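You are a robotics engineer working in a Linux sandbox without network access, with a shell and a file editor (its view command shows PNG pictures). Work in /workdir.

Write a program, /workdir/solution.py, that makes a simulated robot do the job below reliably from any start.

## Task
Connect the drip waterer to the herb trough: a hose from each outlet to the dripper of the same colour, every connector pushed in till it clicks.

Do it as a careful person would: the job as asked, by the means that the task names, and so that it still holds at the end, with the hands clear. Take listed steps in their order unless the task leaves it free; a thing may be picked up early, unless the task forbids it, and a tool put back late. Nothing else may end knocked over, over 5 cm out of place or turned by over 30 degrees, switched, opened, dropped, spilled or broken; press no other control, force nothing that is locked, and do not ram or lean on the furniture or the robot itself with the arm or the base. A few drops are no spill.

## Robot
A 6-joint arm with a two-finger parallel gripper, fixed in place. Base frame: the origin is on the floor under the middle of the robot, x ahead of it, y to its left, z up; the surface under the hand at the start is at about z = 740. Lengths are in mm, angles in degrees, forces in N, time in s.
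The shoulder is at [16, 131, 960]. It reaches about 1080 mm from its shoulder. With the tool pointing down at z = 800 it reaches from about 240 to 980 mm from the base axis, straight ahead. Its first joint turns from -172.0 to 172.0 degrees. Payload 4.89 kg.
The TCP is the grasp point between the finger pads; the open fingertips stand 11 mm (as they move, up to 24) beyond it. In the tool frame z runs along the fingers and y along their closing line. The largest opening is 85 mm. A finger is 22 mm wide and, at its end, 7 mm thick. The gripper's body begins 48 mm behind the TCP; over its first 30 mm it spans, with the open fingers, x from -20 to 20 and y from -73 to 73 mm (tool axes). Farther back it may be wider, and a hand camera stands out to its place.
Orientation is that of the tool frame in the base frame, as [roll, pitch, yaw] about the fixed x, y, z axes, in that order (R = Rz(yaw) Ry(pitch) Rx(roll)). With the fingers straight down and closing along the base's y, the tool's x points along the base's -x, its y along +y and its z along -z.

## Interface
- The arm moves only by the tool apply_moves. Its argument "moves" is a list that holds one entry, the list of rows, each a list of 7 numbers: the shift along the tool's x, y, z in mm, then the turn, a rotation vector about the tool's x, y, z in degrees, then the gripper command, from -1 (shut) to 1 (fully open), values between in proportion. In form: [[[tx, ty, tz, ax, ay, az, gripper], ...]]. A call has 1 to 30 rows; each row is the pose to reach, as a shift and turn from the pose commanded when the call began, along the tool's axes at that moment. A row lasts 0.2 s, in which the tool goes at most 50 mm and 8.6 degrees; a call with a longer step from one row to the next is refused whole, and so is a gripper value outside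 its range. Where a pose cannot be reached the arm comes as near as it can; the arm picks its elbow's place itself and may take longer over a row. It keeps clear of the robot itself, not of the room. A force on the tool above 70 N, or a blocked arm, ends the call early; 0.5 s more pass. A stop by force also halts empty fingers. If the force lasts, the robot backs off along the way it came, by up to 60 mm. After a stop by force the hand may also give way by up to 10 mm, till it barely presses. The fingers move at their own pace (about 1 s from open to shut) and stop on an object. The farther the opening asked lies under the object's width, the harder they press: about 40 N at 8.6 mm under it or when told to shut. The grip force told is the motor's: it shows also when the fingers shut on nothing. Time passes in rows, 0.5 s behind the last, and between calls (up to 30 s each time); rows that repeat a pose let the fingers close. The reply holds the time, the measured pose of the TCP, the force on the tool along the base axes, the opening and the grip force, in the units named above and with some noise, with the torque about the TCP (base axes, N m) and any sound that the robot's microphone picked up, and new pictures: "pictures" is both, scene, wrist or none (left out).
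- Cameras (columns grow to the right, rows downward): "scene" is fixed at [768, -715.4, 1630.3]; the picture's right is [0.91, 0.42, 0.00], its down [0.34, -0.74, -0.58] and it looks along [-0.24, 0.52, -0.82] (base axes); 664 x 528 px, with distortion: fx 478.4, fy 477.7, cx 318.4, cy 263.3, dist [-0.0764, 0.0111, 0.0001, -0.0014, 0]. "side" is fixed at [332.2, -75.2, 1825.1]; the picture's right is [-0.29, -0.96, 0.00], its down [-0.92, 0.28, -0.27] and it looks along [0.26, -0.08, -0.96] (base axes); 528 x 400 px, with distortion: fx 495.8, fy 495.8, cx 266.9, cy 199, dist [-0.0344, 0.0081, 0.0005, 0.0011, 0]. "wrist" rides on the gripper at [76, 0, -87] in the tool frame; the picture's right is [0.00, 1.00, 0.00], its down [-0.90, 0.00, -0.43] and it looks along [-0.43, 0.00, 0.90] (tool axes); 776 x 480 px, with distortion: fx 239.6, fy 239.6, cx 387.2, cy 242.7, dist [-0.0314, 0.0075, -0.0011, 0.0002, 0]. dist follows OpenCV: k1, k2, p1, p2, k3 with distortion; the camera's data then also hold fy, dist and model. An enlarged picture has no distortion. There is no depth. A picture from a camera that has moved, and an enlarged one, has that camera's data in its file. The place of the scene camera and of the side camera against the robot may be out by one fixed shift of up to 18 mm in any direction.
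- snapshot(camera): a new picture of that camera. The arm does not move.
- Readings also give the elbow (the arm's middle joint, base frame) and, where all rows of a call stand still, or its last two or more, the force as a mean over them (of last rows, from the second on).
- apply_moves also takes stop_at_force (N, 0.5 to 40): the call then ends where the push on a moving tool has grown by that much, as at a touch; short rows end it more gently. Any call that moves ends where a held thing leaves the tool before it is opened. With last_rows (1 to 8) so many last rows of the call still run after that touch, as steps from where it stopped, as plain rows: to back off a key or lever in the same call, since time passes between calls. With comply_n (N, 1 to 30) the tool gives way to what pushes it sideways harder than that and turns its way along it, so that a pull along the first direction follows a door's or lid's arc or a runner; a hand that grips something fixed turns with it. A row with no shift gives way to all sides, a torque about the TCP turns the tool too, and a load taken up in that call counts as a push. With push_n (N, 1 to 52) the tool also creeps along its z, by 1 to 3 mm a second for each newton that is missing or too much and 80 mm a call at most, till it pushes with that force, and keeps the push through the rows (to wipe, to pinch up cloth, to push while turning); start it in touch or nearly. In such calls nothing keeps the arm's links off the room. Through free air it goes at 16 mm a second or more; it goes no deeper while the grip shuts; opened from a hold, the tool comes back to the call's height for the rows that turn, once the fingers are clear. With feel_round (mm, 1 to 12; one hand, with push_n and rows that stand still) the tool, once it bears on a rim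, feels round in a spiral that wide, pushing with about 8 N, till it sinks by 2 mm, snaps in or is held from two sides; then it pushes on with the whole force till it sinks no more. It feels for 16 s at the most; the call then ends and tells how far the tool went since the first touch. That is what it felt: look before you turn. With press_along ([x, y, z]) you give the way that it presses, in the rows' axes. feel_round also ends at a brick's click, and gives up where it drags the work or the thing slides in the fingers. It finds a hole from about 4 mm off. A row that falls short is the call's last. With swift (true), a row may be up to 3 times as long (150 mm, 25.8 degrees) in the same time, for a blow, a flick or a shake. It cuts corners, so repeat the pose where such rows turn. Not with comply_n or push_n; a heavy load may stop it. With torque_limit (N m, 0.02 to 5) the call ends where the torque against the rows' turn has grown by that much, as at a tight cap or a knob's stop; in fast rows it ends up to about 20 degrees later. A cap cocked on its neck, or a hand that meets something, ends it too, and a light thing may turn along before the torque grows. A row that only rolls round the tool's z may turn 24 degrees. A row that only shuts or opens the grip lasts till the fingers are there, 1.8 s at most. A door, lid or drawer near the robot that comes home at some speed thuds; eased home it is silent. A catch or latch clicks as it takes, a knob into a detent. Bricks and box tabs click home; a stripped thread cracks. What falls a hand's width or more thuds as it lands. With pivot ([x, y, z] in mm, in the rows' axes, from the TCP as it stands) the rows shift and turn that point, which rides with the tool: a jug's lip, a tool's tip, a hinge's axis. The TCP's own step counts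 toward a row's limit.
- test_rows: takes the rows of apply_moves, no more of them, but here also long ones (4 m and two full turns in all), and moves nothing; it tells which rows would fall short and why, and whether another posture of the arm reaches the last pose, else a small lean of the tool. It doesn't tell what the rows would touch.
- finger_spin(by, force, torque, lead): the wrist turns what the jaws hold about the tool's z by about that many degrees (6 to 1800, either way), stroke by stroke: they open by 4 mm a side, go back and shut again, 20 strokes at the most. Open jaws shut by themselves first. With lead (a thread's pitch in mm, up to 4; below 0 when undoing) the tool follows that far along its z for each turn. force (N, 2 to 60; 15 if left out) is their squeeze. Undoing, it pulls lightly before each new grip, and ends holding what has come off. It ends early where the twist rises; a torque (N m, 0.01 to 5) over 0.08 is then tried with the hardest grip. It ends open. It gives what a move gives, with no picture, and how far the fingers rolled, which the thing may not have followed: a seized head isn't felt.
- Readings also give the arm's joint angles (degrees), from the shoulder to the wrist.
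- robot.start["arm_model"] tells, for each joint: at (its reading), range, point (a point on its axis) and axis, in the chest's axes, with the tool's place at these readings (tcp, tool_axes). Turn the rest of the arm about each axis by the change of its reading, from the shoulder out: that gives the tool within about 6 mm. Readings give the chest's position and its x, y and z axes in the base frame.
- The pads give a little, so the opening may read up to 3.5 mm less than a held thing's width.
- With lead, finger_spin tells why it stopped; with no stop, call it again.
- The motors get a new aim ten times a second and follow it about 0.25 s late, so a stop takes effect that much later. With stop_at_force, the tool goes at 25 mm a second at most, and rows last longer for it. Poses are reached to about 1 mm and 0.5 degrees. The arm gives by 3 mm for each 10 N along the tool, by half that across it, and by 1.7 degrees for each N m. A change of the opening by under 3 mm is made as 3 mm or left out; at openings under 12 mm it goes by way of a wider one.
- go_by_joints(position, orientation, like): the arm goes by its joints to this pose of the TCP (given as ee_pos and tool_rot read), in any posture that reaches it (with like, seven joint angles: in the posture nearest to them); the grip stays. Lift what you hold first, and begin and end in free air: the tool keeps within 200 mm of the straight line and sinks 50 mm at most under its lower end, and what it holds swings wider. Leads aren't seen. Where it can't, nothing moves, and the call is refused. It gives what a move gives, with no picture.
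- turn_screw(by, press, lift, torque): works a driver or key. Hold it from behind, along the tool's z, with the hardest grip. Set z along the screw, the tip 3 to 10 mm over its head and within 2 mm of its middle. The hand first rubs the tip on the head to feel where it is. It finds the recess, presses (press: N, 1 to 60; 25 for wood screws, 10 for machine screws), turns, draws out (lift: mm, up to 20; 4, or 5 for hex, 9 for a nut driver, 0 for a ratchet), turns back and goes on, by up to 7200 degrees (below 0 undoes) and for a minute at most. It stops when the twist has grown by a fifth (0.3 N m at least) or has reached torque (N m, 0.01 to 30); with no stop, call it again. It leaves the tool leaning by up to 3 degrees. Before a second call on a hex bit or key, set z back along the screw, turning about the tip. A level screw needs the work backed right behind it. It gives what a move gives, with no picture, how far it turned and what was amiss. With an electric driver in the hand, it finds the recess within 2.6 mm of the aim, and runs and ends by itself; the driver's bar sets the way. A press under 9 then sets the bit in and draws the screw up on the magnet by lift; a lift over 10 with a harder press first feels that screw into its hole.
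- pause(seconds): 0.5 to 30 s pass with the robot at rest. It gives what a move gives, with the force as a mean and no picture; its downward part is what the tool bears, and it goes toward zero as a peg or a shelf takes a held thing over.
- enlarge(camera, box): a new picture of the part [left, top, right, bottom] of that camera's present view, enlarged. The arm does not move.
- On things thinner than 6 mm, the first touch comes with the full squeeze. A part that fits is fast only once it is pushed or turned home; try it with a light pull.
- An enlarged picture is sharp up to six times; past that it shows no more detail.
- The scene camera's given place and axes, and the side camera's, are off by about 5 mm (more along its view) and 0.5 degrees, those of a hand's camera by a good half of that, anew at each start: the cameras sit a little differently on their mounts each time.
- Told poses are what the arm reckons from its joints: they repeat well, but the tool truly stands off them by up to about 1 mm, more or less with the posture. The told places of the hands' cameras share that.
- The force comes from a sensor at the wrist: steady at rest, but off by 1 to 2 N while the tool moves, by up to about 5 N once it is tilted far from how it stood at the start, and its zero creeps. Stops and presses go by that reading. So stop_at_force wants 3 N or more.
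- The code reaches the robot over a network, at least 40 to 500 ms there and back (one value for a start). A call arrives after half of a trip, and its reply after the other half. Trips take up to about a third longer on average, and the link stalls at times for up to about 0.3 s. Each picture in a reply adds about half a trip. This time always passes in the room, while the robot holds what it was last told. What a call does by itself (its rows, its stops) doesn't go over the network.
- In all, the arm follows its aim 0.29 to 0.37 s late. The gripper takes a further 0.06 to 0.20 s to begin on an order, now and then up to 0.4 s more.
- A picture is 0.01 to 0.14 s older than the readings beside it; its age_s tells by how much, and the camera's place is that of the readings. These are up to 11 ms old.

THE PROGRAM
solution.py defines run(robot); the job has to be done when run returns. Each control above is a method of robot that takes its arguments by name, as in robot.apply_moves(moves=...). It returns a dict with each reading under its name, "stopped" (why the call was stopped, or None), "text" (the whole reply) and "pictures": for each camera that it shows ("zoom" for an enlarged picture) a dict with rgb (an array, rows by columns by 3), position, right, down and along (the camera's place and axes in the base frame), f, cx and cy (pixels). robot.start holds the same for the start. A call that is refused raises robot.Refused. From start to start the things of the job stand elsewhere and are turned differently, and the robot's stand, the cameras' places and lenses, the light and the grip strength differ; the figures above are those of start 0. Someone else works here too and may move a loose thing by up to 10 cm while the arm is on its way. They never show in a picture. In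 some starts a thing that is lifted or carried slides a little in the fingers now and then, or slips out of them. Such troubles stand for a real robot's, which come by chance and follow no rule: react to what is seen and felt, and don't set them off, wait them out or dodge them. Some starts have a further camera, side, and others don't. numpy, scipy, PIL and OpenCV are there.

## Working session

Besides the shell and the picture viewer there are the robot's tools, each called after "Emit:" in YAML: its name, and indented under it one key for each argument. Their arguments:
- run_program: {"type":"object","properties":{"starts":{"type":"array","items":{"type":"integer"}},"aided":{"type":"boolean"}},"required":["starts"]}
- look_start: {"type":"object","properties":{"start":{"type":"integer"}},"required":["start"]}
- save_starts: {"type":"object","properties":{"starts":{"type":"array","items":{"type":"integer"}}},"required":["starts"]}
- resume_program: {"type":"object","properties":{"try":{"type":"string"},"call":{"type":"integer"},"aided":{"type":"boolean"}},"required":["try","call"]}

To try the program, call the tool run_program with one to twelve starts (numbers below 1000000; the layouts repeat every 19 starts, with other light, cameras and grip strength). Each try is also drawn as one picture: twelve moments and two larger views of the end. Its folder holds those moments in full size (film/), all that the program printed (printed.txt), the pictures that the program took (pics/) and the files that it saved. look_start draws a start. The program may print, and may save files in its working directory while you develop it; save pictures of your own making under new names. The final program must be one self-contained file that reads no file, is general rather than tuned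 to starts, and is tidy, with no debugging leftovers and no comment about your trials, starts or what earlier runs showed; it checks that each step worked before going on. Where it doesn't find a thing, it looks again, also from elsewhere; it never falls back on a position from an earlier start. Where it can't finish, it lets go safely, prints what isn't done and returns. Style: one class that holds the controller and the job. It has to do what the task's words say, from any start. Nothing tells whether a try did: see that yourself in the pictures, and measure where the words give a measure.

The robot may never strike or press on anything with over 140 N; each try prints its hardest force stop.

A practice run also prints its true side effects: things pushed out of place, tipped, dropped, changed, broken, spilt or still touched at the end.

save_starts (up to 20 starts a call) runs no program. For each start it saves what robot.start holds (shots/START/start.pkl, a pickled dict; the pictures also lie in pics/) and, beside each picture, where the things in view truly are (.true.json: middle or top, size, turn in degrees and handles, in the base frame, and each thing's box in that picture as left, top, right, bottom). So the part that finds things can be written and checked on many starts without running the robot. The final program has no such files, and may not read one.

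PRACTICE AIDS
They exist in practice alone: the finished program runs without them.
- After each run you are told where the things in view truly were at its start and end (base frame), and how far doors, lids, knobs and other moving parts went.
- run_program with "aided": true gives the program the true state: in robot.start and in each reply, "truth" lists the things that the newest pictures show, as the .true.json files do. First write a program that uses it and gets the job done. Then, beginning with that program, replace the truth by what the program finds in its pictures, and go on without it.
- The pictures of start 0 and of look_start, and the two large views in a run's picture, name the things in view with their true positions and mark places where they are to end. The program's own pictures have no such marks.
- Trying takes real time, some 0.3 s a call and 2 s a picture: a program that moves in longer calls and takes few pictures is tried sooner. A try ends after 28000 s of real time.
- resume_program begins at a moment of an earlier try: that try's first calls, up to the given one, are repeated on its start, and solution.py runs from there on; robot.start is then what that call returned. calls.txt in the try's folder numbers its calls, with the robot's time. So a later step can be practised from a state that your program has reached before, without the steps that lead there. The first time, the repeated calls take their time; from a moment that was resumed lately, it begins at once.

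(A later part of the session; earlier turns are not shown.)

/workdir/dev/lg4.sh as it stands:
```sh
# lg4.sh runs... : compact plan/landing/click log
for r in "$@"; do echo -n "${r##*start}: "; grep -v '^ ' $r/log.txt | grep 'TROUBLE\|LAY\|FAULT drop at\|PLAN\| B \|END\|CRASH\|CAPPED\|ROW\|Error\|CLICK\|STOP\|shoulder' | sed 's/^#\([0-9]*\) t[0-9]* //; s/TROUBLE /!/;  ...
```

Emit:
run_program:
  starts: [146,147,148,149,150,151,152,153,156,157,158,159]

```text
start 146: the program ran to its end; ended at 2437 s after 1175 calls; force stops 0; side effects: none; picture: runs/027_start146/film.png
truly, at the start (base frame, mm): drip hose middle [745.0, 153.0, 754.0]; hose connector middle [626.0, 164.0, 757.0], turned -86.0 degrees; hose connector middle [629.0, 124.0, 757.0], turned -86.0 degrees; drip hose middle [751.0, 74.0, 754.0]; hose connector middle [632.0, 84.0, 757.0], turned -86.0 degrees; hose connector middle [635.0, 44.0, 757.0], turned -86.0 degrees; drip hose middle [757.0, -6.0, 754.0]; hose connector middle [638.0, 5.0, 757.0], turned -86.0 degrees; hose connector middle [641.0, -35.0, 757.0], turned -86.0 degrees; drip hose middle [794.0, -470.0, 754.0]; hose connector middle [674.0, -459.0, 757.0], turned -86.0 degrees; hose connector middle [677.0, -499.0, 757.0], turned -86.0 degrees; drip hose middle [801.0, -560.0, 754.0]; hose connector middle [681.0, -549.0, 757.0], turned -86.0 degrees; hose connector middle [684.0, -589.0, 757.0], turned -86.0 degrees
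truly, at the end (base frame, mm): drip hose middle [766.0, -160.0, 957.0]; hose connector middle [842.0, -155.0, 847.0], turned -155.0 degrees; hose connector middle [682.0, -158.0, 845.0], turned -93.0 degrees; drip hose middle [785.0, -184.0, 938.0]; hose connector middle [688.0, -238.0, 845.0], turned -71.0 degrees; hose connector middle [837.0, -86.0, 847.0], turned -89.0 degrees; drip hose middle [755.0, -294.0, 922.0]; hose connector middle [852.0, -294.0, 847.0], turned -154.0 degrees; hose connector middle [686.0, -198.0, 845.0], turned -126.0 degrees; drip hose middle [740.0, -220.0, 886.0]; hose connector middle [694.0, -317.0, 845.0], turned -84.0 degrees; hose connector middle [847.0, -224.0, 847.0], turned -78.0 degrees; drip hose middle [775.0, -317.0, 946.0]; hose connector middle [857.0, -364.0, 847.0], turned -77.0 degrees; hose connector middle [691.0, -278.0, 845.0], turned -76.0 degrees; drip waterer middle [688.0, -238.0, 792.0], turned -86.0 degrees
Blue hose: a loose end had to be laid in a better place; looking again.
Blue hose: a loose end had to be laid in a better place; looking again.
Blue hose: a loose end had to be laid in a better place; looking again.
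Blue hose: a loose end had to be laid in a better place; looking again.
Blue hose: a loose end had to be laid in a better place; looking again.
Blue hose: a loose end had to be laid in a better place; looking again.
Blue hose: the fingers missed a connector; looking again.
The red hose has clicked in at both ends.
The yellow hose has clicked in at both ends.
The green hose has clicked in at both ends.
The blue hose has clicked in at both ends.
The purple hose has clicked in at both ends.

start 147: the program ran to its end; ended at 1430 s after 677 calls; force stops 0; side effects: none; picture: runs/027_start147/film.png
truly, at the start (base frame, mm): drip hose middle [367.0, 609.0, 754.0]; hose connector middle [269.0, 539.0, 757.0], turned -45.0 degrees; hose connector middle [298.0, 511.0, 757.0], turned -45.0 degrees; drip hose middle [424.0, 553.0, 754.0]; hose connector middle [326.0, 483.0, 757.0], turned -45.0 degrees; hose connector middle [355.0, 455.0, 757.0], turned -45.0 degrees; drip hose middle [481.0, 497.0, 754.0]; hose connector middle [383.0, 427.0, 757.0], turned -45.0 degrees; hose connector middle [412.0, 399.0, 757.0], turned -45.0 degrees; drip hose middle [812.0, 171.0, 754.0]; hose connector middle [715.0, 101.0, 757.0], turned -45.0 degrees; hose connector middle [743.0, 73.0, 757.0], turned -45.0 degrees; drip hose middle [876.0, 108.0, 754.0]; hose connector middle [779.0, 37.0, 757.0], turned -45.0 degrees; hose connector middle [807.0, 9.0, 757.0], turned -45.0 degrees; drip waterer middle [579.0, 276.0, 792.0], turned -45.0 degrees
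truly, at the end (base frame, mm): drip hose middle [587.0, 387.0, 957.0]; hose connector middle [641.0, 440.0, 847.0], turned -110.0 degrees; hose connector middle [523.0, 333.0, 845.0], turned -46.0 degrees; drip hose middle [610.0, 383.0, 942.0]; hose connector middle [580.0, 276.0, 845.0], turned -12.0 degrees; hose connector middle [592.0, 489.0, 847.0], turned -44.0 degrees; drip hose middle [667.0, 288.0, 935.0]; hose connector middle [741.0, 342.0, 847.0], turned -107.0 degrees; hose connector middle [552.0, 305.0, 845.0], turned -101.0 degrees; drip hose middle [613.0, 322.0, 884.0]; hose connector middle [636.0, 220.0, 845.0], turned -52.0 degrees; hose connector middle [691.0, 390.0, 847.0], turned -62.0 degrees; drip hose middle [696.0, 286.0, 950.0]; hose connector middle [791.0, 293.0, 847.0], turned -47.0 degrees; hose connector middle [609.0, 248.0, 845.0], turned -68.0 degrees; herb trough middle [708.0, 408.0, 822.0], turned -45.0 degrees
The red hose has clicked in at both ends.
The yellow hose has clicked in at both ends.
The green hose has clicked in at both ends.
The blue hose has clicked in at both ends.
The purple hose has clicked in at both ends.

start 148: the program ran to its end; ended at 1539 s after 689 calls; force stops 0; side effects: none; picture: runs/027_start148/film.png
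truly, at the start (base frame, mm): drip hose middle [715.0, 184.0, 754.0]; hose connector middle [598.0, 211.0, 757.0], turned -93.0 degrees; hose connector middle [596.0, 171.0, 757.0], turned -93.0 degrees; drip hose middle [710.0, 104.0, 754.0]; hose connector middle [594.0, 131.0, 757.0], turned -93.0 degrees; hose connector middle [591.0, 91.0, 757.0], turned -93.0 degrees; drip hose middle [706.0, 25.0, 754.0]; hose connector middle [589.0, 51.0, 757.0], turned -93.0 degrees; hose connector middle [587.0, 12.0, 757.0], turned -93.0 degrees; drip hose middle [679.0, -440.0, 754.0]; hose connector middle [562.0, -413.0, 757.0], turned -93.0 degrees; hose connector middle [560.0, -453.0, 757.0], turned -93.0 degrees; drip hose middle [674.0, -529.0, 754.0]; hose connector middle [557.0, -503.0, 757.0], turned -93.0 degrees; hose connector middle [554.0, -543.0, 757.0], turned -93.0 degrees; drip waterer middle [604.0, -195.0, 792.0], turned -93.0 degrees
truly, at the end (base frame, mm): drip hose middle [692.0, -126.0, 957.0]; hose connector middle [769.0, -135.0, 847.0], turned -162.0 degrees; hose connector middle [609.0, -115.0, 845.0], turned -106.0 degrees; drip hose middle [700.0, -142.0, 945.0]; hose connector middle [605.0, -195.0, 845.0], turned -46.0 degrees; hose connector middle [773.0, -65.0, 847.0], turned -104.0 degrees; drip hose middle [684.0, -225.0, 940.0]; hose connector middle [761.0, -274.0, 847.0], turned -150.0 degrees; hose connector middle [607.0, -155.0, 845.0], turned -175.0 degrees; drip hose middle [680.0, -188.0, 924.0]; hose connector middle [600.0, -274.0, 845.0], turned -99.0 degrees; hose connector middle [765.0, -205.0, 847.0], turned -110.0 degrees; drip hose middle [688.0, -274.0, 948.0]; hose connector middle [756.0, -344.0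, 847.0], turned -91.0 degrees; hose connector middle [602.0, -235.0, 845.0], turned -121.0 degrees
The purple hose has clicked in at both ends.
The blue hose has clicked in at both ends.
The green hose has clicked in at both ends.
The yellow hose has clicked in at both ends.
The red hose has clicked in at both ends.

start 149: the program ran to its end; ended at 1407 s after 683 calls; force stops 0; side effects: none; picture: runs/027_start149/film.png
truly, at the start (base frame, mm): drip hose middle [821.0, -119.0, 754.0]; hose connector middle [746.0, -26.0, 757.0], turned -131.0 degrees; hose connector middle [720.0, -55.0, 757.0], turned -132.0 degrees; drip hose middle [768.0, -179.0, 754.0]; hose connector middle [693.0, -85.0, 757.0], turned -131.0 degrees; hose connector middle [667.0, -115.0, 757.0], turned -132.0 degrees; drip hose middle [715.0, -239.0, 754.0]; hose connector middle [640.0, -145.0, 757.0], turned -131.0 degrees; hose connector middle [614.0, -175.0, 757.0], turned -132.0 degrees; drip hose middle [407.0, -587.0, 754.0]; hose connector middle [332.0, -493.0, 757.0], turned -131.0 degrees; hose connector middle [305.0, -523.0, 757.0], turned -132.0 degrees; drip hose middle [347.0, -654.0, 754.0]; hose connector middle [272.0, -561.0, 757.0], turned -131.0 degrees; hose connector middle [246.0, -591.0, 757.0], turned -132.0 degrees; drip waterer middle [500.0, -348.0, 792.0], turned -132.0 degrees
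truly, at the end (base frame, mm): drip hose middle [607.0, -354.0, 956.0]; hose connector middle [667.0, -402.0, 847.0], turned 142.0 degrees; hose connector middle [553.0, -289.0, 845.0], turned -137.0 degrees; drip hose middle [607.0, -384.0, 936.0]; hose connector middle [500.0, -348.0, 845.0], turned -121.0 degrees; hose connector middle [713.0, -350.0, 847.0], turned -134.0 degrees; drip hose middle [494.0, -435.0, 876.0]; hose connector middle [574.0, -507.0, 847.0], turned 163.0 degrees; hose connector middle [527.0, -319.0, 845.0], turned -170.0 degrees; drip hose middle [567.0, -389.0, 918.0]; hose connector middle [448.0, -408.0, 845.0], turned -132.0 degrees; hose connector middle [620.0, -455.0, 847.0], turned -127.0 degrees; drip hose middle [520.0, -463.0, 947.0]; hose connector middle [528.0, -559.0, 847.0], turned -122.0 degrees; hose connector middle [474.0, -378.0, 845.0], turned 155.0 degrees
The purple hose has clicked in at both ends.
The blue hose has clicked in at both ends.
The green hose has clicked in at both ends.
The yellow hose has clicked in at both ends.
The red hose has clicked in at both ends.

start 150: the program ran to its end; ended at 1440 s after 678 calls; force stops 0; side effects: none; picture: runs/027_start150/film.png
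truly, at the start (base frame, mm): drip hose middle [564.0, -363.0, 754.0]; hose connector middle [501.0, -261.0, 757.0], turned -138.0 degrees; hose connector middle [471.0, -288.0, 757.0], turned -138.0 degrees; drip hose middle [505.0, -416.0, 754.0]; hose connector middle [441.0, -315.0, 757.0], turned -138.0 degrees; hose connector middle [411.0, -341.0, 757.0], turned -138.0 degrees; drip hose middle [445.0, -469.0, 754.0]; hose connector middle [381.0, -368.0, 757.0], turned -138.0 degrees; hose connector middle [351.0, -395.0, 757.0], turned -138.0 degrees; drip hose middle [98.0, -779.0, 754.0]; hose connector middle [34.0, -677.0, 757.0], turned -138.0 degrees; hose connector middle [4.0, -704.0, 757.0], turned -138.0 degrees; drip hose middle [31.0, -839.0, 754.0]; hose connector middle [-33.0, -737.0, 757.0], turned -138.0 degrees; hose connector middle [-63.0, -764.0, 757.0], turned -138.0 degrees; drip waterer middle [218.0, -553.0, 792.0], turned -138.0 degrees
truly, at the end (base frame, mm): drip hose middle [325.0, -574.0, 955.0]; hose connector middle [377.0, -626.0, 847.0], turned 162.0 degrees; hose connector middle [278.0, -500.0, 845.0], turned -151.0 degrees; drip hose middle [325.0, -567.0, 945.0]; hose connector middle [218.0, -553.0, 845.0], turned -125.0 degrees; hose connector middle [429.0, -580.0, 847.0], turned -148.0 degrees; drip hose middle [240.0, -637.0, 945.0]; hose connector middle [273.0, -719.0, 847.0], turned 163.0 degrees; hose connector middle [248.0, -528.0, 845.0], turned 180.0 degrees; drip hose middle [250.0, -624.0, 947.0]; hose connector middle [158.0, -606.0, 845.0], turned -175.0 degrees; hose connector middle [325.0, -673.0, 847.0], turned -47.0 degrees; drip hose middle [226.0, -664.0, 948.0]; hose connector middle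 [221.0, -766.0, 847.0], turned -150.0 degrees; hose connector middle [187.0, -580.0, 845.0], turned -172.0 degrees; drip waterer middle [218.0, -553.0, 792.0], turned -138.0 degrees
The purple hose has clicked in at both ends.
The blue hose has clicked in at both ends.
The green hose has clicked in at both ends.
The yellow hose has clicked in at both ends.
The red hose has clicked in at both ends.

start 151: the program ran to its end; ended at 1421 s after 673 calls; force stops 0; side effects: none; picture: runs/027_start151/film.png
truly, at the start (base frame, mm): drip hose middle [619.0, 498.0, 754.0]; hose connector middle [500.0, 512.0, 757.0], turned -87.0 degrees; hose connector middle [502.0, 472.0, 757.0], turned -87.0 degrees; drip hose middle [623.0, 418.0, 754.0]; hose connector middle [504.0, 432.0, 757.0], turned -87.0 degrees; hose connector middle [506.0, 392.0, 757.0], turned -87.0 degrees; drip hose middle [627.0, 338.0, 754.0]; hose connector middle [508.0, 352.0, 757.0], turned -87.0 degrees; hose connector middle [510.0, 313.0, 757.0], turned -87.0 degrees; drip hose middle [649.0, -126.0, 754.0]; hose connector middle [530.0, -112.0, 757.0], turned -87.0 degrees; hose connector middle [532.0, -152.0, 757.0], turned -87.0 degrees; drip hose middle [654.0, -216.0, 754.0]; hose connector middle [535.0, -202.0, 757.0], turned -87.0 degrees; hose connector middle [537.0, -242.0, 757.0], turned -87.0 degrees; drip waterer middle [549.0, 109.0, 792.0], turned -87.0 degrees
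truly, at the end (base frame, mm): drip hose middle [625.0, 188.0, 951.0]; hose connector middle [707.0, 187.0, 847.0], turned -154.0 degrees; hose connector middle [546.0, 189.0, 844.0], turned -89.0 degrees; drip hose middle [642.0, 168.0, 942.0]; hose connector middle [550.0, 109.0, 845.0], turned -72.0 degrees; hose connector middle [703.0, 257.0, 847.0], turned -89.0 degrees; drip hose middle [620.0, 57.0, 932.0]; hose connector middle [713.0, 47.0, 847.0], turned -152.0 degrees; hose connector middle [549.0, 148.0, 845.0], turned -129.0 degrees; drip hose middle [623.0, 126.0, 920.0]; hose connector middle [554.0, 30.0, 845.0], turned -86.0 degrees; hose connector middle [710.0, 117.0, 847.0], turned -86.0 degrees; drip hose middle [642.0, 40.0, 948.0]; hose connector middle [717.0, -22.0, 847.0], turned -76.0 degrees; hose connector middle [552.0, 69.0, 845.0], turned -163.0 degrees; herb trough middle [734.0, 118.0, 822.0], turned -87.0 degrees
The purple hose has clicked in at both ends.
The blue hose has clicked in at both ends.
The green hose has clicked in at both ends.
The yellow hose has clicked in at both ends.
The red hose has clicked in at both ends.

start 152: the program ran to its end; ended at 1588 s after 687 calls; force stops 0; side effects: none; picture: runs/027_start152/film.png
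truly, at the start (base frame, mm): drip hose middle [630.0, 144.0, 754.0]; hose connector middle [511.0, 161.0, 757.0], turned -88.0 degrees; hose connector middle [513.0, 121.0, 757.0], turned -88.0 degrees; drip hose middle [632.0, 64.0, 754.0]; hose connector middle [514.0, 81.0, 757.0], turned -88.0 degrees; hose connector middle [515.0, 41.0, 757.0], turned -88.0 degrees; drip hose middle [634.0, -16.0, 754.0]; hose connector middle [516.0, 1.0, 757.0], turned -88.0 degrees; hose connector middle [517.0, -39.0, 757.0], turned -88.0 degrees; drip hose middle [647.0, -481.0, 754.0]; hose connector middle [528.0, -464.0, 757.0], turned -88.0 degrees; hose connector middle [530.0, -504.0, 757.0], turned -88.0 degrees; drip hose middle [650.0, -571.0, 754.0]; hose connector middle [531.0, -554.0, 757.0], turned -88.0 degrees; hose connector middle [532.0, -594.0, 757.0], turned -88.0 degrees; drip waterer middle [552.0, -243.0, 792.0], turned -88.0 degrees
truly, at the end (base frame, mm): drip hose middle [635.0, -168.0, 956.0]; hose connector middle [711.0, -169.0, 847.0], turned -154.0 degrees; hose connector middle [551.0, -164.0, 845.0], turned -90.0 degrees; drip hose middle [655.0, -196.0, 935.0]; hose connector middle [553.0, -244.0, 844.0], turned -65.0 degrees; hose connector middle [709.0, -100.0, 847.0], turned -89.0 degrees; drip hose middle [617.0, -288.0, 920.0]; hose connector middle [715.0, -309.0, 847.0], turned -149.0 degrees; hose connector middle [552.0, -204.0, 845.0], turned -180.0 degrees; drip hose middle [632.0, -224.0, 893.0]; hose connector middle [555.0, -323.0, 845.0], turned -100.0 degrees; hose connector middle [713.0, -239.0, 847.0], turned -113.0 degrees; drip hose middle [651.0, -304.0, 942.0]; hose connector middle [717.0, -378.0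, 847.0], turned -91.0 degrees; hose connector middle [554.0, -284.0, 845.0], turned -106.0 degrees; herb trough middle [737.0, -239.0, 822.0], turned -88.0 degrees
The red hose has clicked in at both ends.
The yellow hose has clicked in at both ends.
The green hose has clicked in at both ends.
The blue hose has clicked in at both ends.
The purple hose has clicked in at both ends.

start 153: the program ran to its end; ended at 1536 s after 741 calls; force stops 0; side effects: none; picture: runs/027_start153/film.png
truly, at the start (base frame, mm): drip hose middle [758.0, -203.0, 754.0]; hose connector middle [691.0, -104.0, 757.0], turned -136.0 degrees; hose connector middle [663.0, -131.0, 757.0], turned -136.0 degrees; drip hose middle [701.0, -258.0, 754.0]; hose connector middle [634.0, -159.0, 757.0], turned -136.0 degrees; hose connector middle [605.0, -187.0, 757.0], turned -136.0 degrees; drip hose middle [643.0, -314.0, 754.0]; hose connector middle [576.0, -214.0, 757.0], turned -136.0 degrees; hose connector middle [547.0, -242.0, 757.0], turned -136.0 degrees; drip hose middle [306.0, -634.0, 754.0]; hose connector middle [239.0, -535.0, 757.0], turned -136.0 degrees; hose connector middle [210.0, -562.0, 757.0], turned -136.0 degrees; drip hose middle [241.0, -696.0, 754.0]; hose connector middle [174.0, -597.0, 757.0], turned -136.0 degrees; hose connector middle [145.0, -624.0, 757.0], turned -136.0 degrees; drip waterer middle [418.0, -404.0, 792.0], turned -136.0 degrees
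truly, at the end (base frame, mm): drip hose middle [528.0, -416.0, 957.0]; hose connector middle [580.0, -473.0, 847.0], turned 152.0 degrees; hose connector middle [477.0, -350.0, 845.0], turned -152.0 degrees; drip hose middle [524.0, -436.0, 943.0]; hose connector middle [419.0, -405.0, 845.0], turned -89.0 degrees; hose connector middle [631.0, -425.0, 847.0], turned -152.0 degrees; drip hose middle [424.0, -492.0, 930.0]; hose connector middle [479.0, -569.0, 847.0], turned 163.0 degrees; hose connector middle [448.0, -378.0, 845.0], turned -164.0 degrees; drip hose middle [478.0, -449.0, 917.0]; hose connector middle [361.0, -460.0, 845.0], turned -144.0 degrees; hose connector middle [530.0, -521.0, 847.0], turned -165.0 degrees; drip hose middle [433.0, -516.0, 945.0]; hose connector middle [428.0, -617.0, 847.0], turned -121.0 degrees; hose connector middle [390.0, -432.0, 845.0], turned 137.0 degrees
Purple hose: a connector is no longer where it was seen; looking again.
The red hose has clicked in at both ends.
The yellow hose has clicked in at both ends.
The green hose has clicked in at both ends.
The blue hose has clicked in at both ends.
The purple hose has clicked in at both ends.

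start 156: the program ran to its end; ended at 1660 s after 688 calls; force stops 0; side effects: none; picture: runs/027_start156/film.png
truly, at the start (base frame, mm): drip hose middle [496.0, 540.0, 754.0]; hose connector middle [395.0, 475.0, 757.0], turned -48.0 degrees; hose connector middle [421.0, 446.0, 757.0], turned -48.0 degrees; drip hose middle [549.0, 480.0, 754.0]; hose connector middle [448.0, 416.0, 757.0], turned -48.0 degrees; hose connector middle [475.0, 386.0, 757.0], turned -48.0 degrees; drip hose middle [603.0, 421.0, 754.0]; hose connector middle [502.0, 357.0, 757.0], turned -48.0 degrees; hose connector middle [529.0, 327.0, 757.0], turned -48.0 degrees; drip hose middle [914.0, 76.0, 754.0]; hose connector middle [813.0, 11.0, 757.0], turned -48.0 degrees; hose connector middle [840.0, -18.0, 757.0], turned -48.0 degrees; drip hose middle [975.0, 9.0, 754.0]; hose connector middle [874.0, -55.0, 757.0], turned -48.0 degrees; hose connector middle [900.0, -85.0, 757.0], turned -48.0 degrees
truly, at the end (base frame, mm): drip hose middle [699.0, 308.0, 956.0]; hose connector middle [760.0, 354.0, 847.0], turned -109.0 degrees; hose connector middle [635.0, 254.0, 845.0], turned -47.0 degrees; drip hose middle [717.0, 300.0, 945.0]; hose connector middle [688.0, 195.0, 845.0], turned -4.0 degrees; hose connector middle [714.0, 406.0, 847.0], turned -60.0 degrees; drip hose middle [763.0, 228.0, 941.0]; hose connector middle [854.0, 251.0, 847.0], turned -106.0 degrees; hose connector middle [662.0, 224.0, 845.0], turned -122.0 degrees; drip hose middle [735.0, 254.0, 923.0]; hose connector middle [742.0, 136.0, 845.0], turned -55.0 degrees; hose connector middle [808.0, 302.0, 847.0], turned -61.0 degrees; drip hose middle [804.0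, 195.0, 949.0]; hose connector middle [901.0, 199.0, 847.0], turned -47.0 degrees; hose connector middle [715.0, 165.0, 845.0], turned -59.0 degrees; drip waterer middle [688.0, 195.0, 792.0], turned -48.0 degrees
The red hose has clicked in at both ends.
The yellow hose has clicked in at both ends.
The green hose has clicked in at both ends.
The blue hose has clicked in at both ends.
The purple hose has clicked in at both ends, but was not seen all along.

start 157: the program ran to its end; ended at 1786 s after 770 calls; force stops 0; side effects: none; picture: runs/027_start157/film.png
truly, at the start (base frame, mm): drip hose middle [668.0, -405.0, 754.0]; hose connector middle [602.0, -305.0, 757.0], turned -137.0 degrees; hose connector middle [573.0, -332.0, 757.0], turned -137.0 degrees; drip hose middle [609.0, -460.0, 754.0]; hose connector middle [543.0, -359.0, 757.0], turned -137.0 degrees; hose connector middle [514.0, -386.0, 757.0], turned -137.0 degrees; drip hose middle [550.0, -514.0, 754.0]; hose connector middle [485.0, -414.0, 757.0], turned -137.0 degrees; hose connector middle [455.0, -441.0, 757.0], turned -137.0 degrees; drip hose middle [209.0, -829.0, 754.0]; hose connector middle [143.0, -729.0, 757.0], turned -137.0 degrees; hose connector middle [114.0, -756.0, 757.0], turned -137.0 degrees; drip hose middle [143.0, -891.0, 754.0]; hose connector middle [77.0, -790.0, 757.0], turned -137.0 degrees; hose connector middle [48.0, -817.0, 757.0], turned -137.0 degrees
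truly, at the end (base frame, mm): drip hose middle [428.0, -646.0, 936.0]; hose connector middle [325.0, -602.0, 845.0], turned -92.0 degrees; hose connector middle [537.0, -625.0, 847.0], turned -149.0 degrees; drip hose middle [433.0, -616.0, 957.0]; hose connector middle [486.0, -672.0, 847.0], turned 148.0 degrees; hose connector middle [385.0, -549.0, 845.0], turned -135.0 degrees; drip hose middle [334.0, -689.0, 935.0]; hose connector middle [383.0, -767.0, 847.0], turned 163.0 degrees; hose connector middle [355.0, -576.0, 845.0], turned 172.0 degrees; drip hose middle [388.0, -644.0, 911.0]; hose connector middle [267.0, -657.0, 845.0], turned -146.0 degrees; hose connector middle [434.0, -720.0, 847.0], turned -155.0 degrees; drip hose middle [347.0, -710.0, 940.0]; hose connector middle [332.0, -814.0, 847.0], turned -121.0 degrees; hose connector middle [296.0, -630.0, 845.0], turned -155.0 degrees; herb trough middle [451.0, -738.0, 822.0], turned -137.0 degrees
Blue hose: a connector is no longer where it was seen; looking again.
The purple hose has clicked in at both ends, but was not seen all along.
The blue hose has clicked in at both ends.
The green hose has clicked in at both ends.
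The yellow hose has clicked in at both ends.
The red hose has clicked in at both ends.

start 158: the program ran to its end; ended at 1618 s after 680 calls; force stops 0; side effects: none; picture: runs/027_start158/film.png
truly, at the start (base frame, mm): drip hose middle [611.0, 348.0, 754.0]; hose connector middle [492.0, 362.0, 757.0], turned -87.0 degrees; hose connector middle [494.0, 322.0, 757.0], turned -88.0 degrees; drip hose middle [614.0, 268.0, 754.0]; hose connector middle [495.0, 282.0, 757.0], turned -87.0 degrees; hose connector middle [497.0, 242.0, 757.0], turned -88.0 degrees; drip hose middle [618.0, 188.0, 754.0]; hose connector middle [499.0, 203.0, 757.0], turned -87.0 degrees; hose connector middle [501.0, 163.0, 757.0], turned -88.0 degrees; drip hose middle [638.0, -277.0, 754.0]; hose connector middle [519.0, -262.0, 757.0], turned -87.0 degrees; hose connector middle [521.0, -302.0, 757.0], turned -88.0 degrees; drip hose middle [642.0, -367.0, 754.0]; hose connector middle [523.0, -352.0, 757.0], turned -87.0 degrees; hose connector middle [525.0, -392.0, 757.0], turned -88.0 degrees; drip waterer middle [539.0, -41.0, 792.0], turned -88.0 degrees
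truly, at the end (base frame, mm): drip hose middle [620.0, 37.0, 957.0]; hose connector middle [697.0, 37.0, 847.0], turned -156.0 degrees; hose connector middle [537.0, 39.0, 845.0], turned -92.0 degrees; drip hose middle [636.0, 12.0, 941.0]; hose connector middle [541.0, -41.0, 845.0], turned -46.0 degrees; hose connector middle [694.0, 106.0, 847.0], turned -91.0 degrees; drip hose middle [624.0, -66.0, 950.0]; hose connector middle [703.0, -103.0, 847.0], turned -153.0 degrees; hose connector middle [539.0, -2.0, 845.0], turned -143.0 degrees; drip hose middle [629.0, -64.0, 955.0]; hose connector middle [545.0, -121.0, 845.0], turned -96.0 degrees; hose connector middle [700.0, -34.0, 847.0], turned 23.0 degrees; drip hose middle [624.0, -128.0, 952.0]; hose connector middle [706.0, -173.0, 847.0], turned -93.0 degrees; hose connector middle [542.0, -82.0, 845.0], turned -114.0 degrees; herb trough middle [724.0, -33.0, 822.0], turned -88.0 degrees
The purple hose has clicked in at both ends.
The blue hose has clicked in at both ends.
The green hose has clicked in at both ends, but was not seen all along.
The yellow hose has clicked in at both ends.
The red hose has clicked in at both ends.

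start 159: the program ran to its end; ended at 2088 s after 960 calls; force stops 0; side effects: none; picture: runs/027_start159/film.png
truly, at the start (base frame, mm): drip hose middle [483.0, 441.0, 754.0]; hose connector middle [365.0, 460.0, 757.0], turned -90.0 degrees; hose connector middle [365.0, 420.0, 757.0], turned -90.0 degrees; drip hose middle [483.0, 361.0, 754.0]; hose connector middle [365.0, 380.0, 757.0], turned -90.0 degrees; hose connector middle [365.0, 340.0, 757.0], turned -90.0 degrees; drip hose middle [484.0, 281.0, 754.0]; hose connector middle [365.0, 300.0, 757.0], turned -90.0 degrees; hose connector middle [366.0, 260.0, 757.0], turned -90.0 degrees; drip hose middle [486.0, -184.0, 754.0]; hose connector middle [367.0, -165.0, 757.0], turned -90.0 degrees; hose connector middle [367.0, -205.0, 757.0], turned -90.0 degrees; drip hose middle [486.0, -274.0, 754.0]; hose connector middle [368.0, -255.0, 757.0], turned -90.0 degrees; hose connector middle [368.0, -295.0, 757.0], turned -90.0 degrees; herb trough middle [581.0, 56.0, 822.0], turned -90.0 degrees
truly, at the end (base frame, mm): drip hose middle [489.0, 115.0, 945.0]; hose connector middle [396.0, 55.0, 845.0], turned 0.0 degrees; hose connector middle [556.0, 195.0, 847.0], turned -104.0 degrees; drip hose middle [476.0, 134.0, 959.0]; hose connector middle [396.0, 135.0, 845.0], turned 29.0 degrees; hose connector middle [556.0, 126.0, 847.0], turned -4.0 degrees; drip hose middle [489.0, 74.0, 908.0]; hose connector middle [557.0, -14.0, 847.0], turned -150.0 degrees; hose connector middle [396.0, 95.0, 845.0], turned 151.0 degrees; drip hose middle [467.0, 76.0, 863.0]; hose connector middle [397.0, -25.0, 845.0], turned -25.0 degrees; hose connector middle [557.0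, 56.0, 847.0], turned -99.0 degrees; drip hose middle [478.0, -43.0, 946.0]; hose connector middle [557.0, -84.0, 847.0], turned -89.0 degrees; hose connector middle [397.0, 14.0, 845.0], turned -48.0 degrees
Purple hose: a loose end had to be laid in a better place; looking again.
Purple hose: a loose end had to be laid in a better place; looking again.
Purple hose: a loose end had to be laid in a better place; looking again.
Green hose: a loose end had to be laid in a better place; looking again.
The red hose has clicked in at both ends.
The yellow hose has clicked in at both ends.
The green hose has clicked in at both ends.
The blue hose has clicked in at both ends.
The purple hose has clicked in at both ends.
```

```bash
cd /workdir; ls runs/027_start146 | grep -v pkl; C=4000 sh dev/lg4.sh runs/027_start146 runs/027_start159
```

```text
calls.txt
film
film.png
log.txt
pics
printed.txt
solution.py
146: shoulder [-606 286 960]
  yellow D [-27 246 758] l35g-180h-65 land [99 -135] detour 40 c68|k12|B [103 -133 775] tilt 14|2 l35g-43h-50 c6|k11
  purple O [-28 -219 758] l65g-180h-5 land [27 -146] c45|k10|B [24 -149 774] tilt 16|2 l35g16h-20 c46|k21
  blue D [-28 -309 758] l75g-180h10 land [208 -216] detour 40 c91|k12|B [206 -190 774] tilt 19|LAY [206 -190 774] -> [201 -219 774] at 6 [206 -214 844]g28|!a loose end had to be laid in a better place|B [182 -190 777] tilt 24|LAY [182 -190 777] -> [201 -219 774] at 18 [220 -237 905]g2|!a loose end had to be laid in a better place|B [161 -190 772] tilt 35|LAY [161 -190 772] -> [126 -220 774] at 6 [184 -213 836]g29|!a loose end had to be laid in a better place|B [135 -188 770] tilt 45|LAY [135 -188 770] -> [126 -219 774] at 6 [168 -209 830]g22|!a loose end had to be laid in a better place|B [135 -188 770] tilt 44|LAY [135 -188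 770] -> [125 -220 774] at 18 [207 -240 872]g15|!a loose end had to be laid in a better place|B [141 -190 770] tilt 43|LAY [141 -190 770] -> [50 -165 774] at 30 [244 -262 914]g11|!a loose end had to be laid in a better place|B [96 -167 781] tilt 53|2 l50g59h-35 c29|S:set_opening<pinch<take|!the fingers missed a connector|B [118 -171 773] tilt 31|2 l35g44h-35 c14|k20
  red O [-27 366 758] l35g180h-5 land [37 141] c40|k11|B [32 147 774] tilt 19|2 l35g-26h-50 c12|k11
  green D [-28 286 757] l40g180h-5 land [198 202] c39|k13|B [186 207 774] tilt 21|2 l35g-58h10 c18|k11|END 10 5 cpu 525
159: shoulder [-337 -53 960]
  yellow D [-28 246 758] l35g180h-60 land [104 -139] detour 40 c65|k10|B [128 -143 773] tilt 14|2 l35g19h-75 c18|S:go<pinch<take|k9
  purple O [-29 -220 758] l35g-180h60 land [76 -116] detour 64 c71|k9|B [72 -103 773] tilt 18|LAY [72 -103 773] -> [50 -165 774] at 6 [91 -97 845]g102|!a loose end had to be laid in a better place|B [30 -116 770] tilt 37|LAY [30 -116 770] -> [50 -165 774] at 18 [116 -96 885]g132|!a loose end had to be laid in a better place|B [21 -115 760] tilt 40|LAY [21 -115 760] -> [-25 -165 774] at 12 [84 -111 846]g121|!a loose end had to be laid in a better place|B [26 -119 772] tilt 19|2 l35g109h-30 c66|k19
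  blue D [-28 -310 758] l35g-180h0 land [192 -204] c30|k10|B [180 -207 773] tilt 19|2 l35g79h90 c33|k10
  red O [-28 326 757] l30g180h120 land [39 139] c95|k9|B [51 138 774] tilt 12|2 l40g-37h-60 c29|k10
  green D [-28 366 757] l35g180h-15 land [208 193] c48|k11|B [211 191 774] tilt 23|LAY [211 191 774] -> [125 220 774] at 6 [225 213 845]g-76|!a loose end had to be laid in a better place|B [122 181 766] tilt 52|2 l35g-108h105 c63|k9|END 10 5 cpu 444
```

View /workdir/runs/027_start146/film.png

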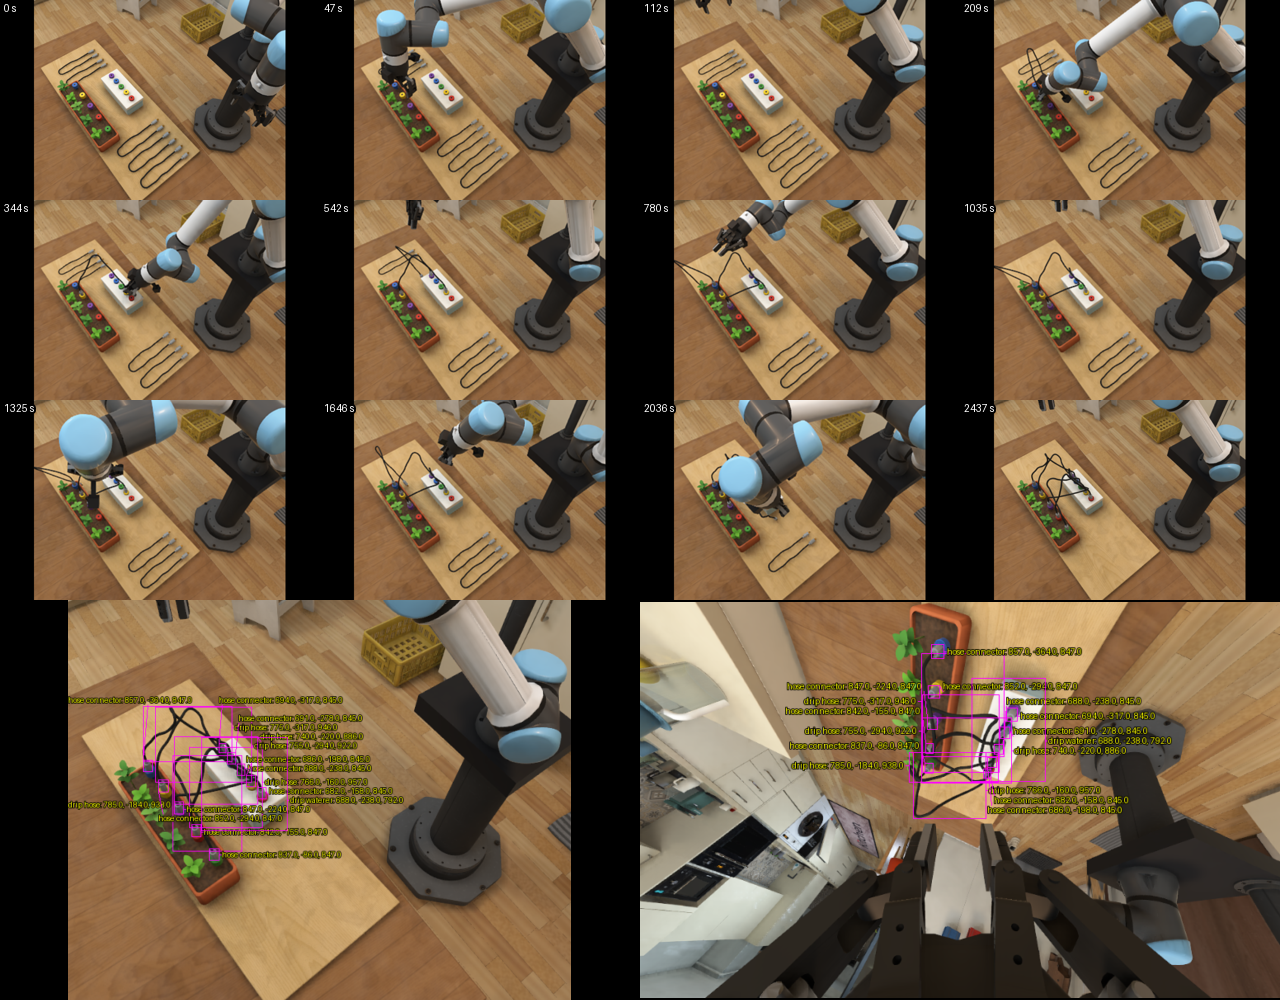

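```bash
cd /workdir; grep -n -B8 -A6 'STOP in' runs/027_start146/log.txt | cut -c1-330; echo; grep -n -B3 -A3 'STOP in' runs/027_start159/log.txt | cut -c1-300; C=1200 sh dev/lg4.sh runs/027_start14[789] runs/027_start15[0-8]
```

```text
1086-  .#797 t1657.8 p [ 521.1 -403.5 1088.2] F [-0.28, 0.01, -0.83] w 29.7 q [-67   4   0 105 124  56 -44] 
1087-  .#798 t1660.7 p [ 733.  -458.6 1086. ] F [0.1, -0.8, -0.1] w 29.7 q [-50  56   0  15  61  68 -28] 
1088-  .#799 t1663.3 p [ 763.8 -440.4  946.2] F [0.1, -0.8, 0.8] w 29.7 q [-48  54   0  40  85  68 -25] 
1089-  .#800 t1667.5 p [ 782.1 -429.6  864.9] F [-0.7, -1.3, 0.1] w 29.7 q [-46  58   0  44  94  68 -24] 
1090-  .#801 t1668.5 p [ 782.1 -429.7  865.4] F [-0.42, -1.29, 0.52] w 29.7 q [-46  58   0  44  94  68 -24] 
1091-  .#802 t1669.6 p [ 782.1 -429.7  865.3] F [-0.43, -1.34, 0.54] w 29.7 q [-46  58   0  44  94  68 -24] 
1092-  .#804 t1674.0 p [ 796.5 -406.4  801.1] F [-0.2, -0.7, 0.0] w 29.7 q [-44  61   0  48 101  67 -22] 
1093-   #805 t1676.0 p [ 797.6 -407.4  802.8] F [-0.11, -1.62, 1.45] w 0.0 q [-44  61   0  48 101  68 -22] ['stopped in row 3: the held thing left the tool; the commanded pose is now the measured one']
1094:#805 t1676 STOP in set_opening<pinch<take [  97 -178  803] [-0.1 -1.6  1.4] stopped in row 3: the held thing left the tool; th
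1095-#805 t1676 TROUBLE the fingers missed a connector
1096-  .#806 t1677.1 p [ 797.6 -407.4  802.8] F [-0.19, -1.19, 1.05] w 0.0 q [-44  61   0  48 101  68 -22] 
1097-  .#807 t1679.3 p [ 797.6 -407.4  802.8] F [-0.23, -1.02, 0.63] w 29.9 q [-44  61   0  48 101  68 -22] 
1098-  .#808 t1684.9 p [ 784.7 -432.4  867. ] F [0.6, -0.4, 0.3] w 29.9 q [-46  59   0  42  92  68 -24] 
1099-  .#809 t1691.7 p [ 756.9 -440.5  983. ] F [-0.1, -1.3, -0.7] w 29.9 q [-48  53   0  36  80  68 -26] 
1100-  .#810 t1697.9 p [ 731.4 -446.5 1086.5] F [-0.6, -0.9, 0.3] w 29.9 q [-50  53   0  21  64  68 -27] 

120-  .#138 t275.8 p [ 468.8 -106.4  846.4] F [0.89, 0.02, 1.16] w 29.6 q [-55   5   0 153 170  54 -47] 
121-  .#139 t277.1 p [ 468.8 -106.4  846.4] F [0.89, 0.04, 1.15] w 29.6 q [-55   5   0 153 170  54 -47] 
122-   #141 t281.7 p [509.3 -92.1 790.9] F [0.3, 0.2, 1.3] w 29.6 q [-48  25   0 149 191  56 -38] ["stopped in row 16: the force on the tool changed by as much as was asked; the commanded pose now lies on the row's line, as far along as the tool got"]
123:#141 t282 STOP in go<pinch<take [ 112 -147  791] [0.3 0.2 1.3] stopped in row 16: the force on the tool changed b
124-  .#142 t284.0 p [509.  -92.  791.1] F [-0.43, 0.49, 1.74] w 14.4 q [-48  25   0 150 191  56 -38] 
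125-#143 t284 held [-2.3  0.1 23. ] lean 36.6 dtip [ 1.6  1.  -1.8] met 0.73 
126-  .#144 t293.8 p [492.5 -27.2 896. ] F [0.2, -0.5, 0.4] w 14.4 q [-27  -4   0 145 163  81  -6] 
147: shoulder [-561 175 960]
  yellow D [-28 245 759] l35g-180h-61 land [104 -139] detour 40 c64|k11|B [108 -137 775] tilt 16|2 l30g-18h-61 c11|k10
  purple O [-28 -220 758] l40g-180h-16 land [14 -150] c32|k10|B [2 -152 774] tilt 20|2 l35g24h-31 c45|k11
  blue D [-28 -310 758] l55g180h-1 land [193 -204] c47|k11|B [181 -209 776] tilt 17|2 l35g48h-16 c16|k11
  red O [-28 365 758] l35g180h-1 land [33 144] c40|k10|B [28 148 775] tilt 17|2 l35g-31h-61 c15|k11
  green D [-28 285 759] l35g-180h-1 land [194 204] c37|k11|B [192 202 775] tilt 19|2 l35g-60h29 c25|k12|END 10 5 cpu 286
148: shoulder [-555 162 960]
  yellow D [-28 245 760] l35g180h-57 land [108 -143] detour 40 c62|k12|B [122 -144 775] tilt 14|2 l35g10h-57 c11|k11
  purple O [-28 -220 760] l40g180h-12 land [18 -149] c29|k11|B [15 -154 775] tilt 16|2 l35g22h-27 c50|k12
  blue D [-28 -310 759] l60g-180h3 land [196 -202] c55|k20|B [196 -203 775] tilt 18|2 l35g65h-12 c17|k11
  red O [-28 366 759] l35g180h-12 land [44 136] c34|k11|B [36 142 774] tilt 18|2 l35g-41h-57 c15|k11
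  green D [-28 285 758] l35g180h-12 land [205 196] c40|k11|B [201 196 775] tilt 19|2 l35g-84h3 c24|k11|END 10 5 cpu 284
149: shoulder [-560 -31 960]
  yellow D [-28 245 757] l35g-180h-64 land [100 -136] detour 40 c69|k11|B [107 -138 774] tilt 14|2 l35g-37h-49 c6|k10
  purple O [-28 -220 758] l35g-180h-4 land [28 -146] c26|k10|B [20 -150 774] tilt 16|2 l35g15h-19 c47|k12
  blue D [-28 -310 757] l60g180h11 land [205 -196] c57|k11|B [204 -194 773] tilt 21|2 l35g94h-34 c22|k11
  red O [-28 365 757] l50g180h-4 land [36 142] c46|k11|B [34 151 774] tilt 17|2 l35g-23h-64 c13|k11
  green D [-28 285 757] l40g180h-4 land [197 202] c41|k12|B [187 207 773] tilt 18|2 l35g-46h11 c20|k10|END 10 5 cpu 288
150: shoulder [-519 250 960]
  yellow D [-28 245 758] l35g-180h-57 land [108 -143] detour 40 c63|k11|B [111 -138 773] tilt 13|2 l35g-39h-57 c9|S:go<pinch<take|k11
  purple O [-28 -220 758] l50g-180h-42 land [-19 -149] c52|k11|B [-9 -150 774] tilt 15|2 l35g165h-42 c29|k12
  blue D [-28 -310 758] l55g-180h-12 land [179 -209] c60|k11|B [185 -206 774] tilt 16|2 l35g37h-27 c17|k11
  red O [-28 365 758] l35g-180h-12 land [44 136] c32|k10|B [38 143 774] tilt 16|2 l35g-33h-42 c11|k10
  green D [-28 285 758] l35g180h-12 land [205 196] c35|k11|B [197 198 774] tilt 19|2 l35g-78h-12 c22|k10|END 10 5 cpu 272
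151: shoulder [-494 -85 960]
  yellow D [-28 245 758] l35g180h-63 land [101 -137] detour 40 c65|k10|B [108 -140 774] tilt 13|2 l35g-38h-48 c7|k11
  purple O [-29 -220 758] l35g179h-3 land [29 -146] c24|k10|B [20 -149 774] tilt 17|2 l35g23h-18 c47|k11
  blue D [-28 -310 758] l40g-180h12 land [206 -196] c44|k10|B [206 -193 774] tilt 19|2 l35g94h-33 c20|k10
  red O [-28 365 758] l35g180h-3 land [35 142] c39|k10|B [28 150 774] tilt 17|2 l35g-39h-63 c13|k11
  green D [-28 285 758] l45g180h-3 land [196 203] c53|k11|B [190 204 774] tilt 21|2 l35g-73h-3 c20|k10|END 10 5 cpu 274
152: shoulder [-485 257 960]
  yellow D [-28 246 760] l35g-180h-62 land [102 -138] detour 40 c62|k11|B [119 -142 774] tilt 13|2 l35g11h-62 c12|k11
  purple O [-28 -220 759] l35g-180h-17 land [13 -151] c27|k11|B [9 -151 775] tilt 16|2 l35g16h-32 c54|k20
  blue D [-28 -309 759] l50g-180h-2 land [191 -206] c45|k11|B [192 -210 776] tilt 18|2 l35g40h-17 c13|k11
  red O [-28 366 759] l35g180h-2 land [34 143] c34|k10|B [28 150 774] tilt 18|2 l35g-37h-62 c17|k11
  green D [-28 285 760] l35g-180h-2 land [195 203] c35|k11|B [193 200 773] tilt 24|2 l35g-80h-2 c22|k10|END 10 5 cpu 285
153: shoulder [-541 19 960]
  yellow D [-28 245 759] l35g-180h-59 land [106 -141] detour 40 c63|k11|B [108 -135 774] tilt 13|2 l35g-45h-44 c8|k10
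  purple O [-28 -220 758] l35g180h-14 land [16 -150] c23|k10|B [7 -152 774] tilt 16|2 l40g151h-44 c49|!is no longer where it was seen|S:go<let_go<recover|B [35 -140 773] tilt 22|2 l35g33h-29 c52|k11
  blue D [-28 -310 758] l40g180h16 land [216 -211] detour 40 c61|k11|B [216 -192 774] tilt 14|2 l35g88h-44 c23|k10
  red O [-28 365 758] l35g180h-14 land [47 135] c35|k10|B [40 141 773] tilt 17|2 l35g-44h-59 c16|k11
  green D [-28 285 759] l35g180h-14 land [208 195] c41|k11|B [210 190 775] tilt 20|2 l35g-98h1 c39|k11|END 10 5 cpu 300
156: shoulder [-596 277 960]
  yellow D [-28 245 758] l35g-180h-57 land [108 -142] detour 40 c63|k12|B [115 -140 774] tilt 17|2 l35g14h-57 c10|k11
  purple O [-29 -220 757] l60g-180h-12 land [18 -149] c43|k10|B [14 -151 774] tilt 15|2 l35g15h-27 c52|k12
  blue D [-29 -310 757] l75g-180h3 land [197 -223] detour 40 c81|k11|B [188 -220 773] tilt 14|2 l35g16h-27 c11|k11
  red O [-28 365 758] l40g180h3 land [29 145] c36|k10|B [23 151 774] tilt 18|2 l35g-33h-57 c13|k11
  green D [-28 285 758] l35g180h-12 land [206 196] c40|k12|B [203 194 773] tilt 21|2 l35g-94h3 c23|k11|END 10 4 cpu 300
157: shoulder [-620 215 960]
  yellow D [-27 245 758] l35g179h-58 land [107 -142] detour 40 c67|k12|B [111 -137 773] tilt 17|2 l35g-27h-58 c8|k11
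  purple O [-29 -219 758] l60g-180h-13 land [17 -149] c39|k11|B [25 -145 772] tilt 16|2 l35g21h-28 c51|S:go<pinch<take|k12
  blue D [-28 -309 758] l70g-180h17 land [217 -210] detour 40 c75|!is no longer where it was seen
  blue D [-26 -332 758] l65g-170h17 land [218 -210] detour 40 c99|k12|B [214 -204 774] tilt 14|2 l45g32h-28 c27|k11
  red O [-26 285 763] l40g-179h2 land [31 145] c37|k10|B [23 150 773] tilt 17|2 l35g-20h-58 c18|k11
  green D [-28 365 757] l40g-180h-13 land [207 196] c46|k11|B [208 194 770] tilt 18|2 l35g-96h2 c25|k10|END 10 4 cpu 348
158: shoulder [-477 62 960]
  yellow D [-28 245 758] l35g-180h-63 land [101 -137] detour 40 c63|k11|B [105 -134 774] tilt 14|2 l30g-30h-63 c11|k10
  purple O [-28 -220 757] l35g180h-18 land [11 -151] c25|k10|B [4 -152 775] tilt 17|2 l30g177h-33 c33|k11|S:go<let_go<plug
  blue D [-28 -310 757] l35g180h-3 land [191 -205] c32|k11|B [177 -209 774] tilt 18|2 l35g48h-18 c13|k10
  red O [-28 365 758] l35g180h-3 land [35 143] c32|k11|B [27 147 774] tilt 17|2 l35g-18h-48 c14|S:go<pinch<take|k11
  green D [-28 285 758] l35g180h-3 land [196 203] c44|k11|B [193 202 774] tilt 18|2 l35g-68h-3 c20|k9|END 10 4 cpu 289
```

```bash
cd /workdir; cp dev/core.py solution.py; awk 'length>120' solution.py | wc -l; python3 -m pyflakes solution.py 2>&1 | head; grep -n 'open(\|pickle\|truth\|TODO\|debug' solution.py
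```

```text
0
python3.13: No module named pyflakes
```

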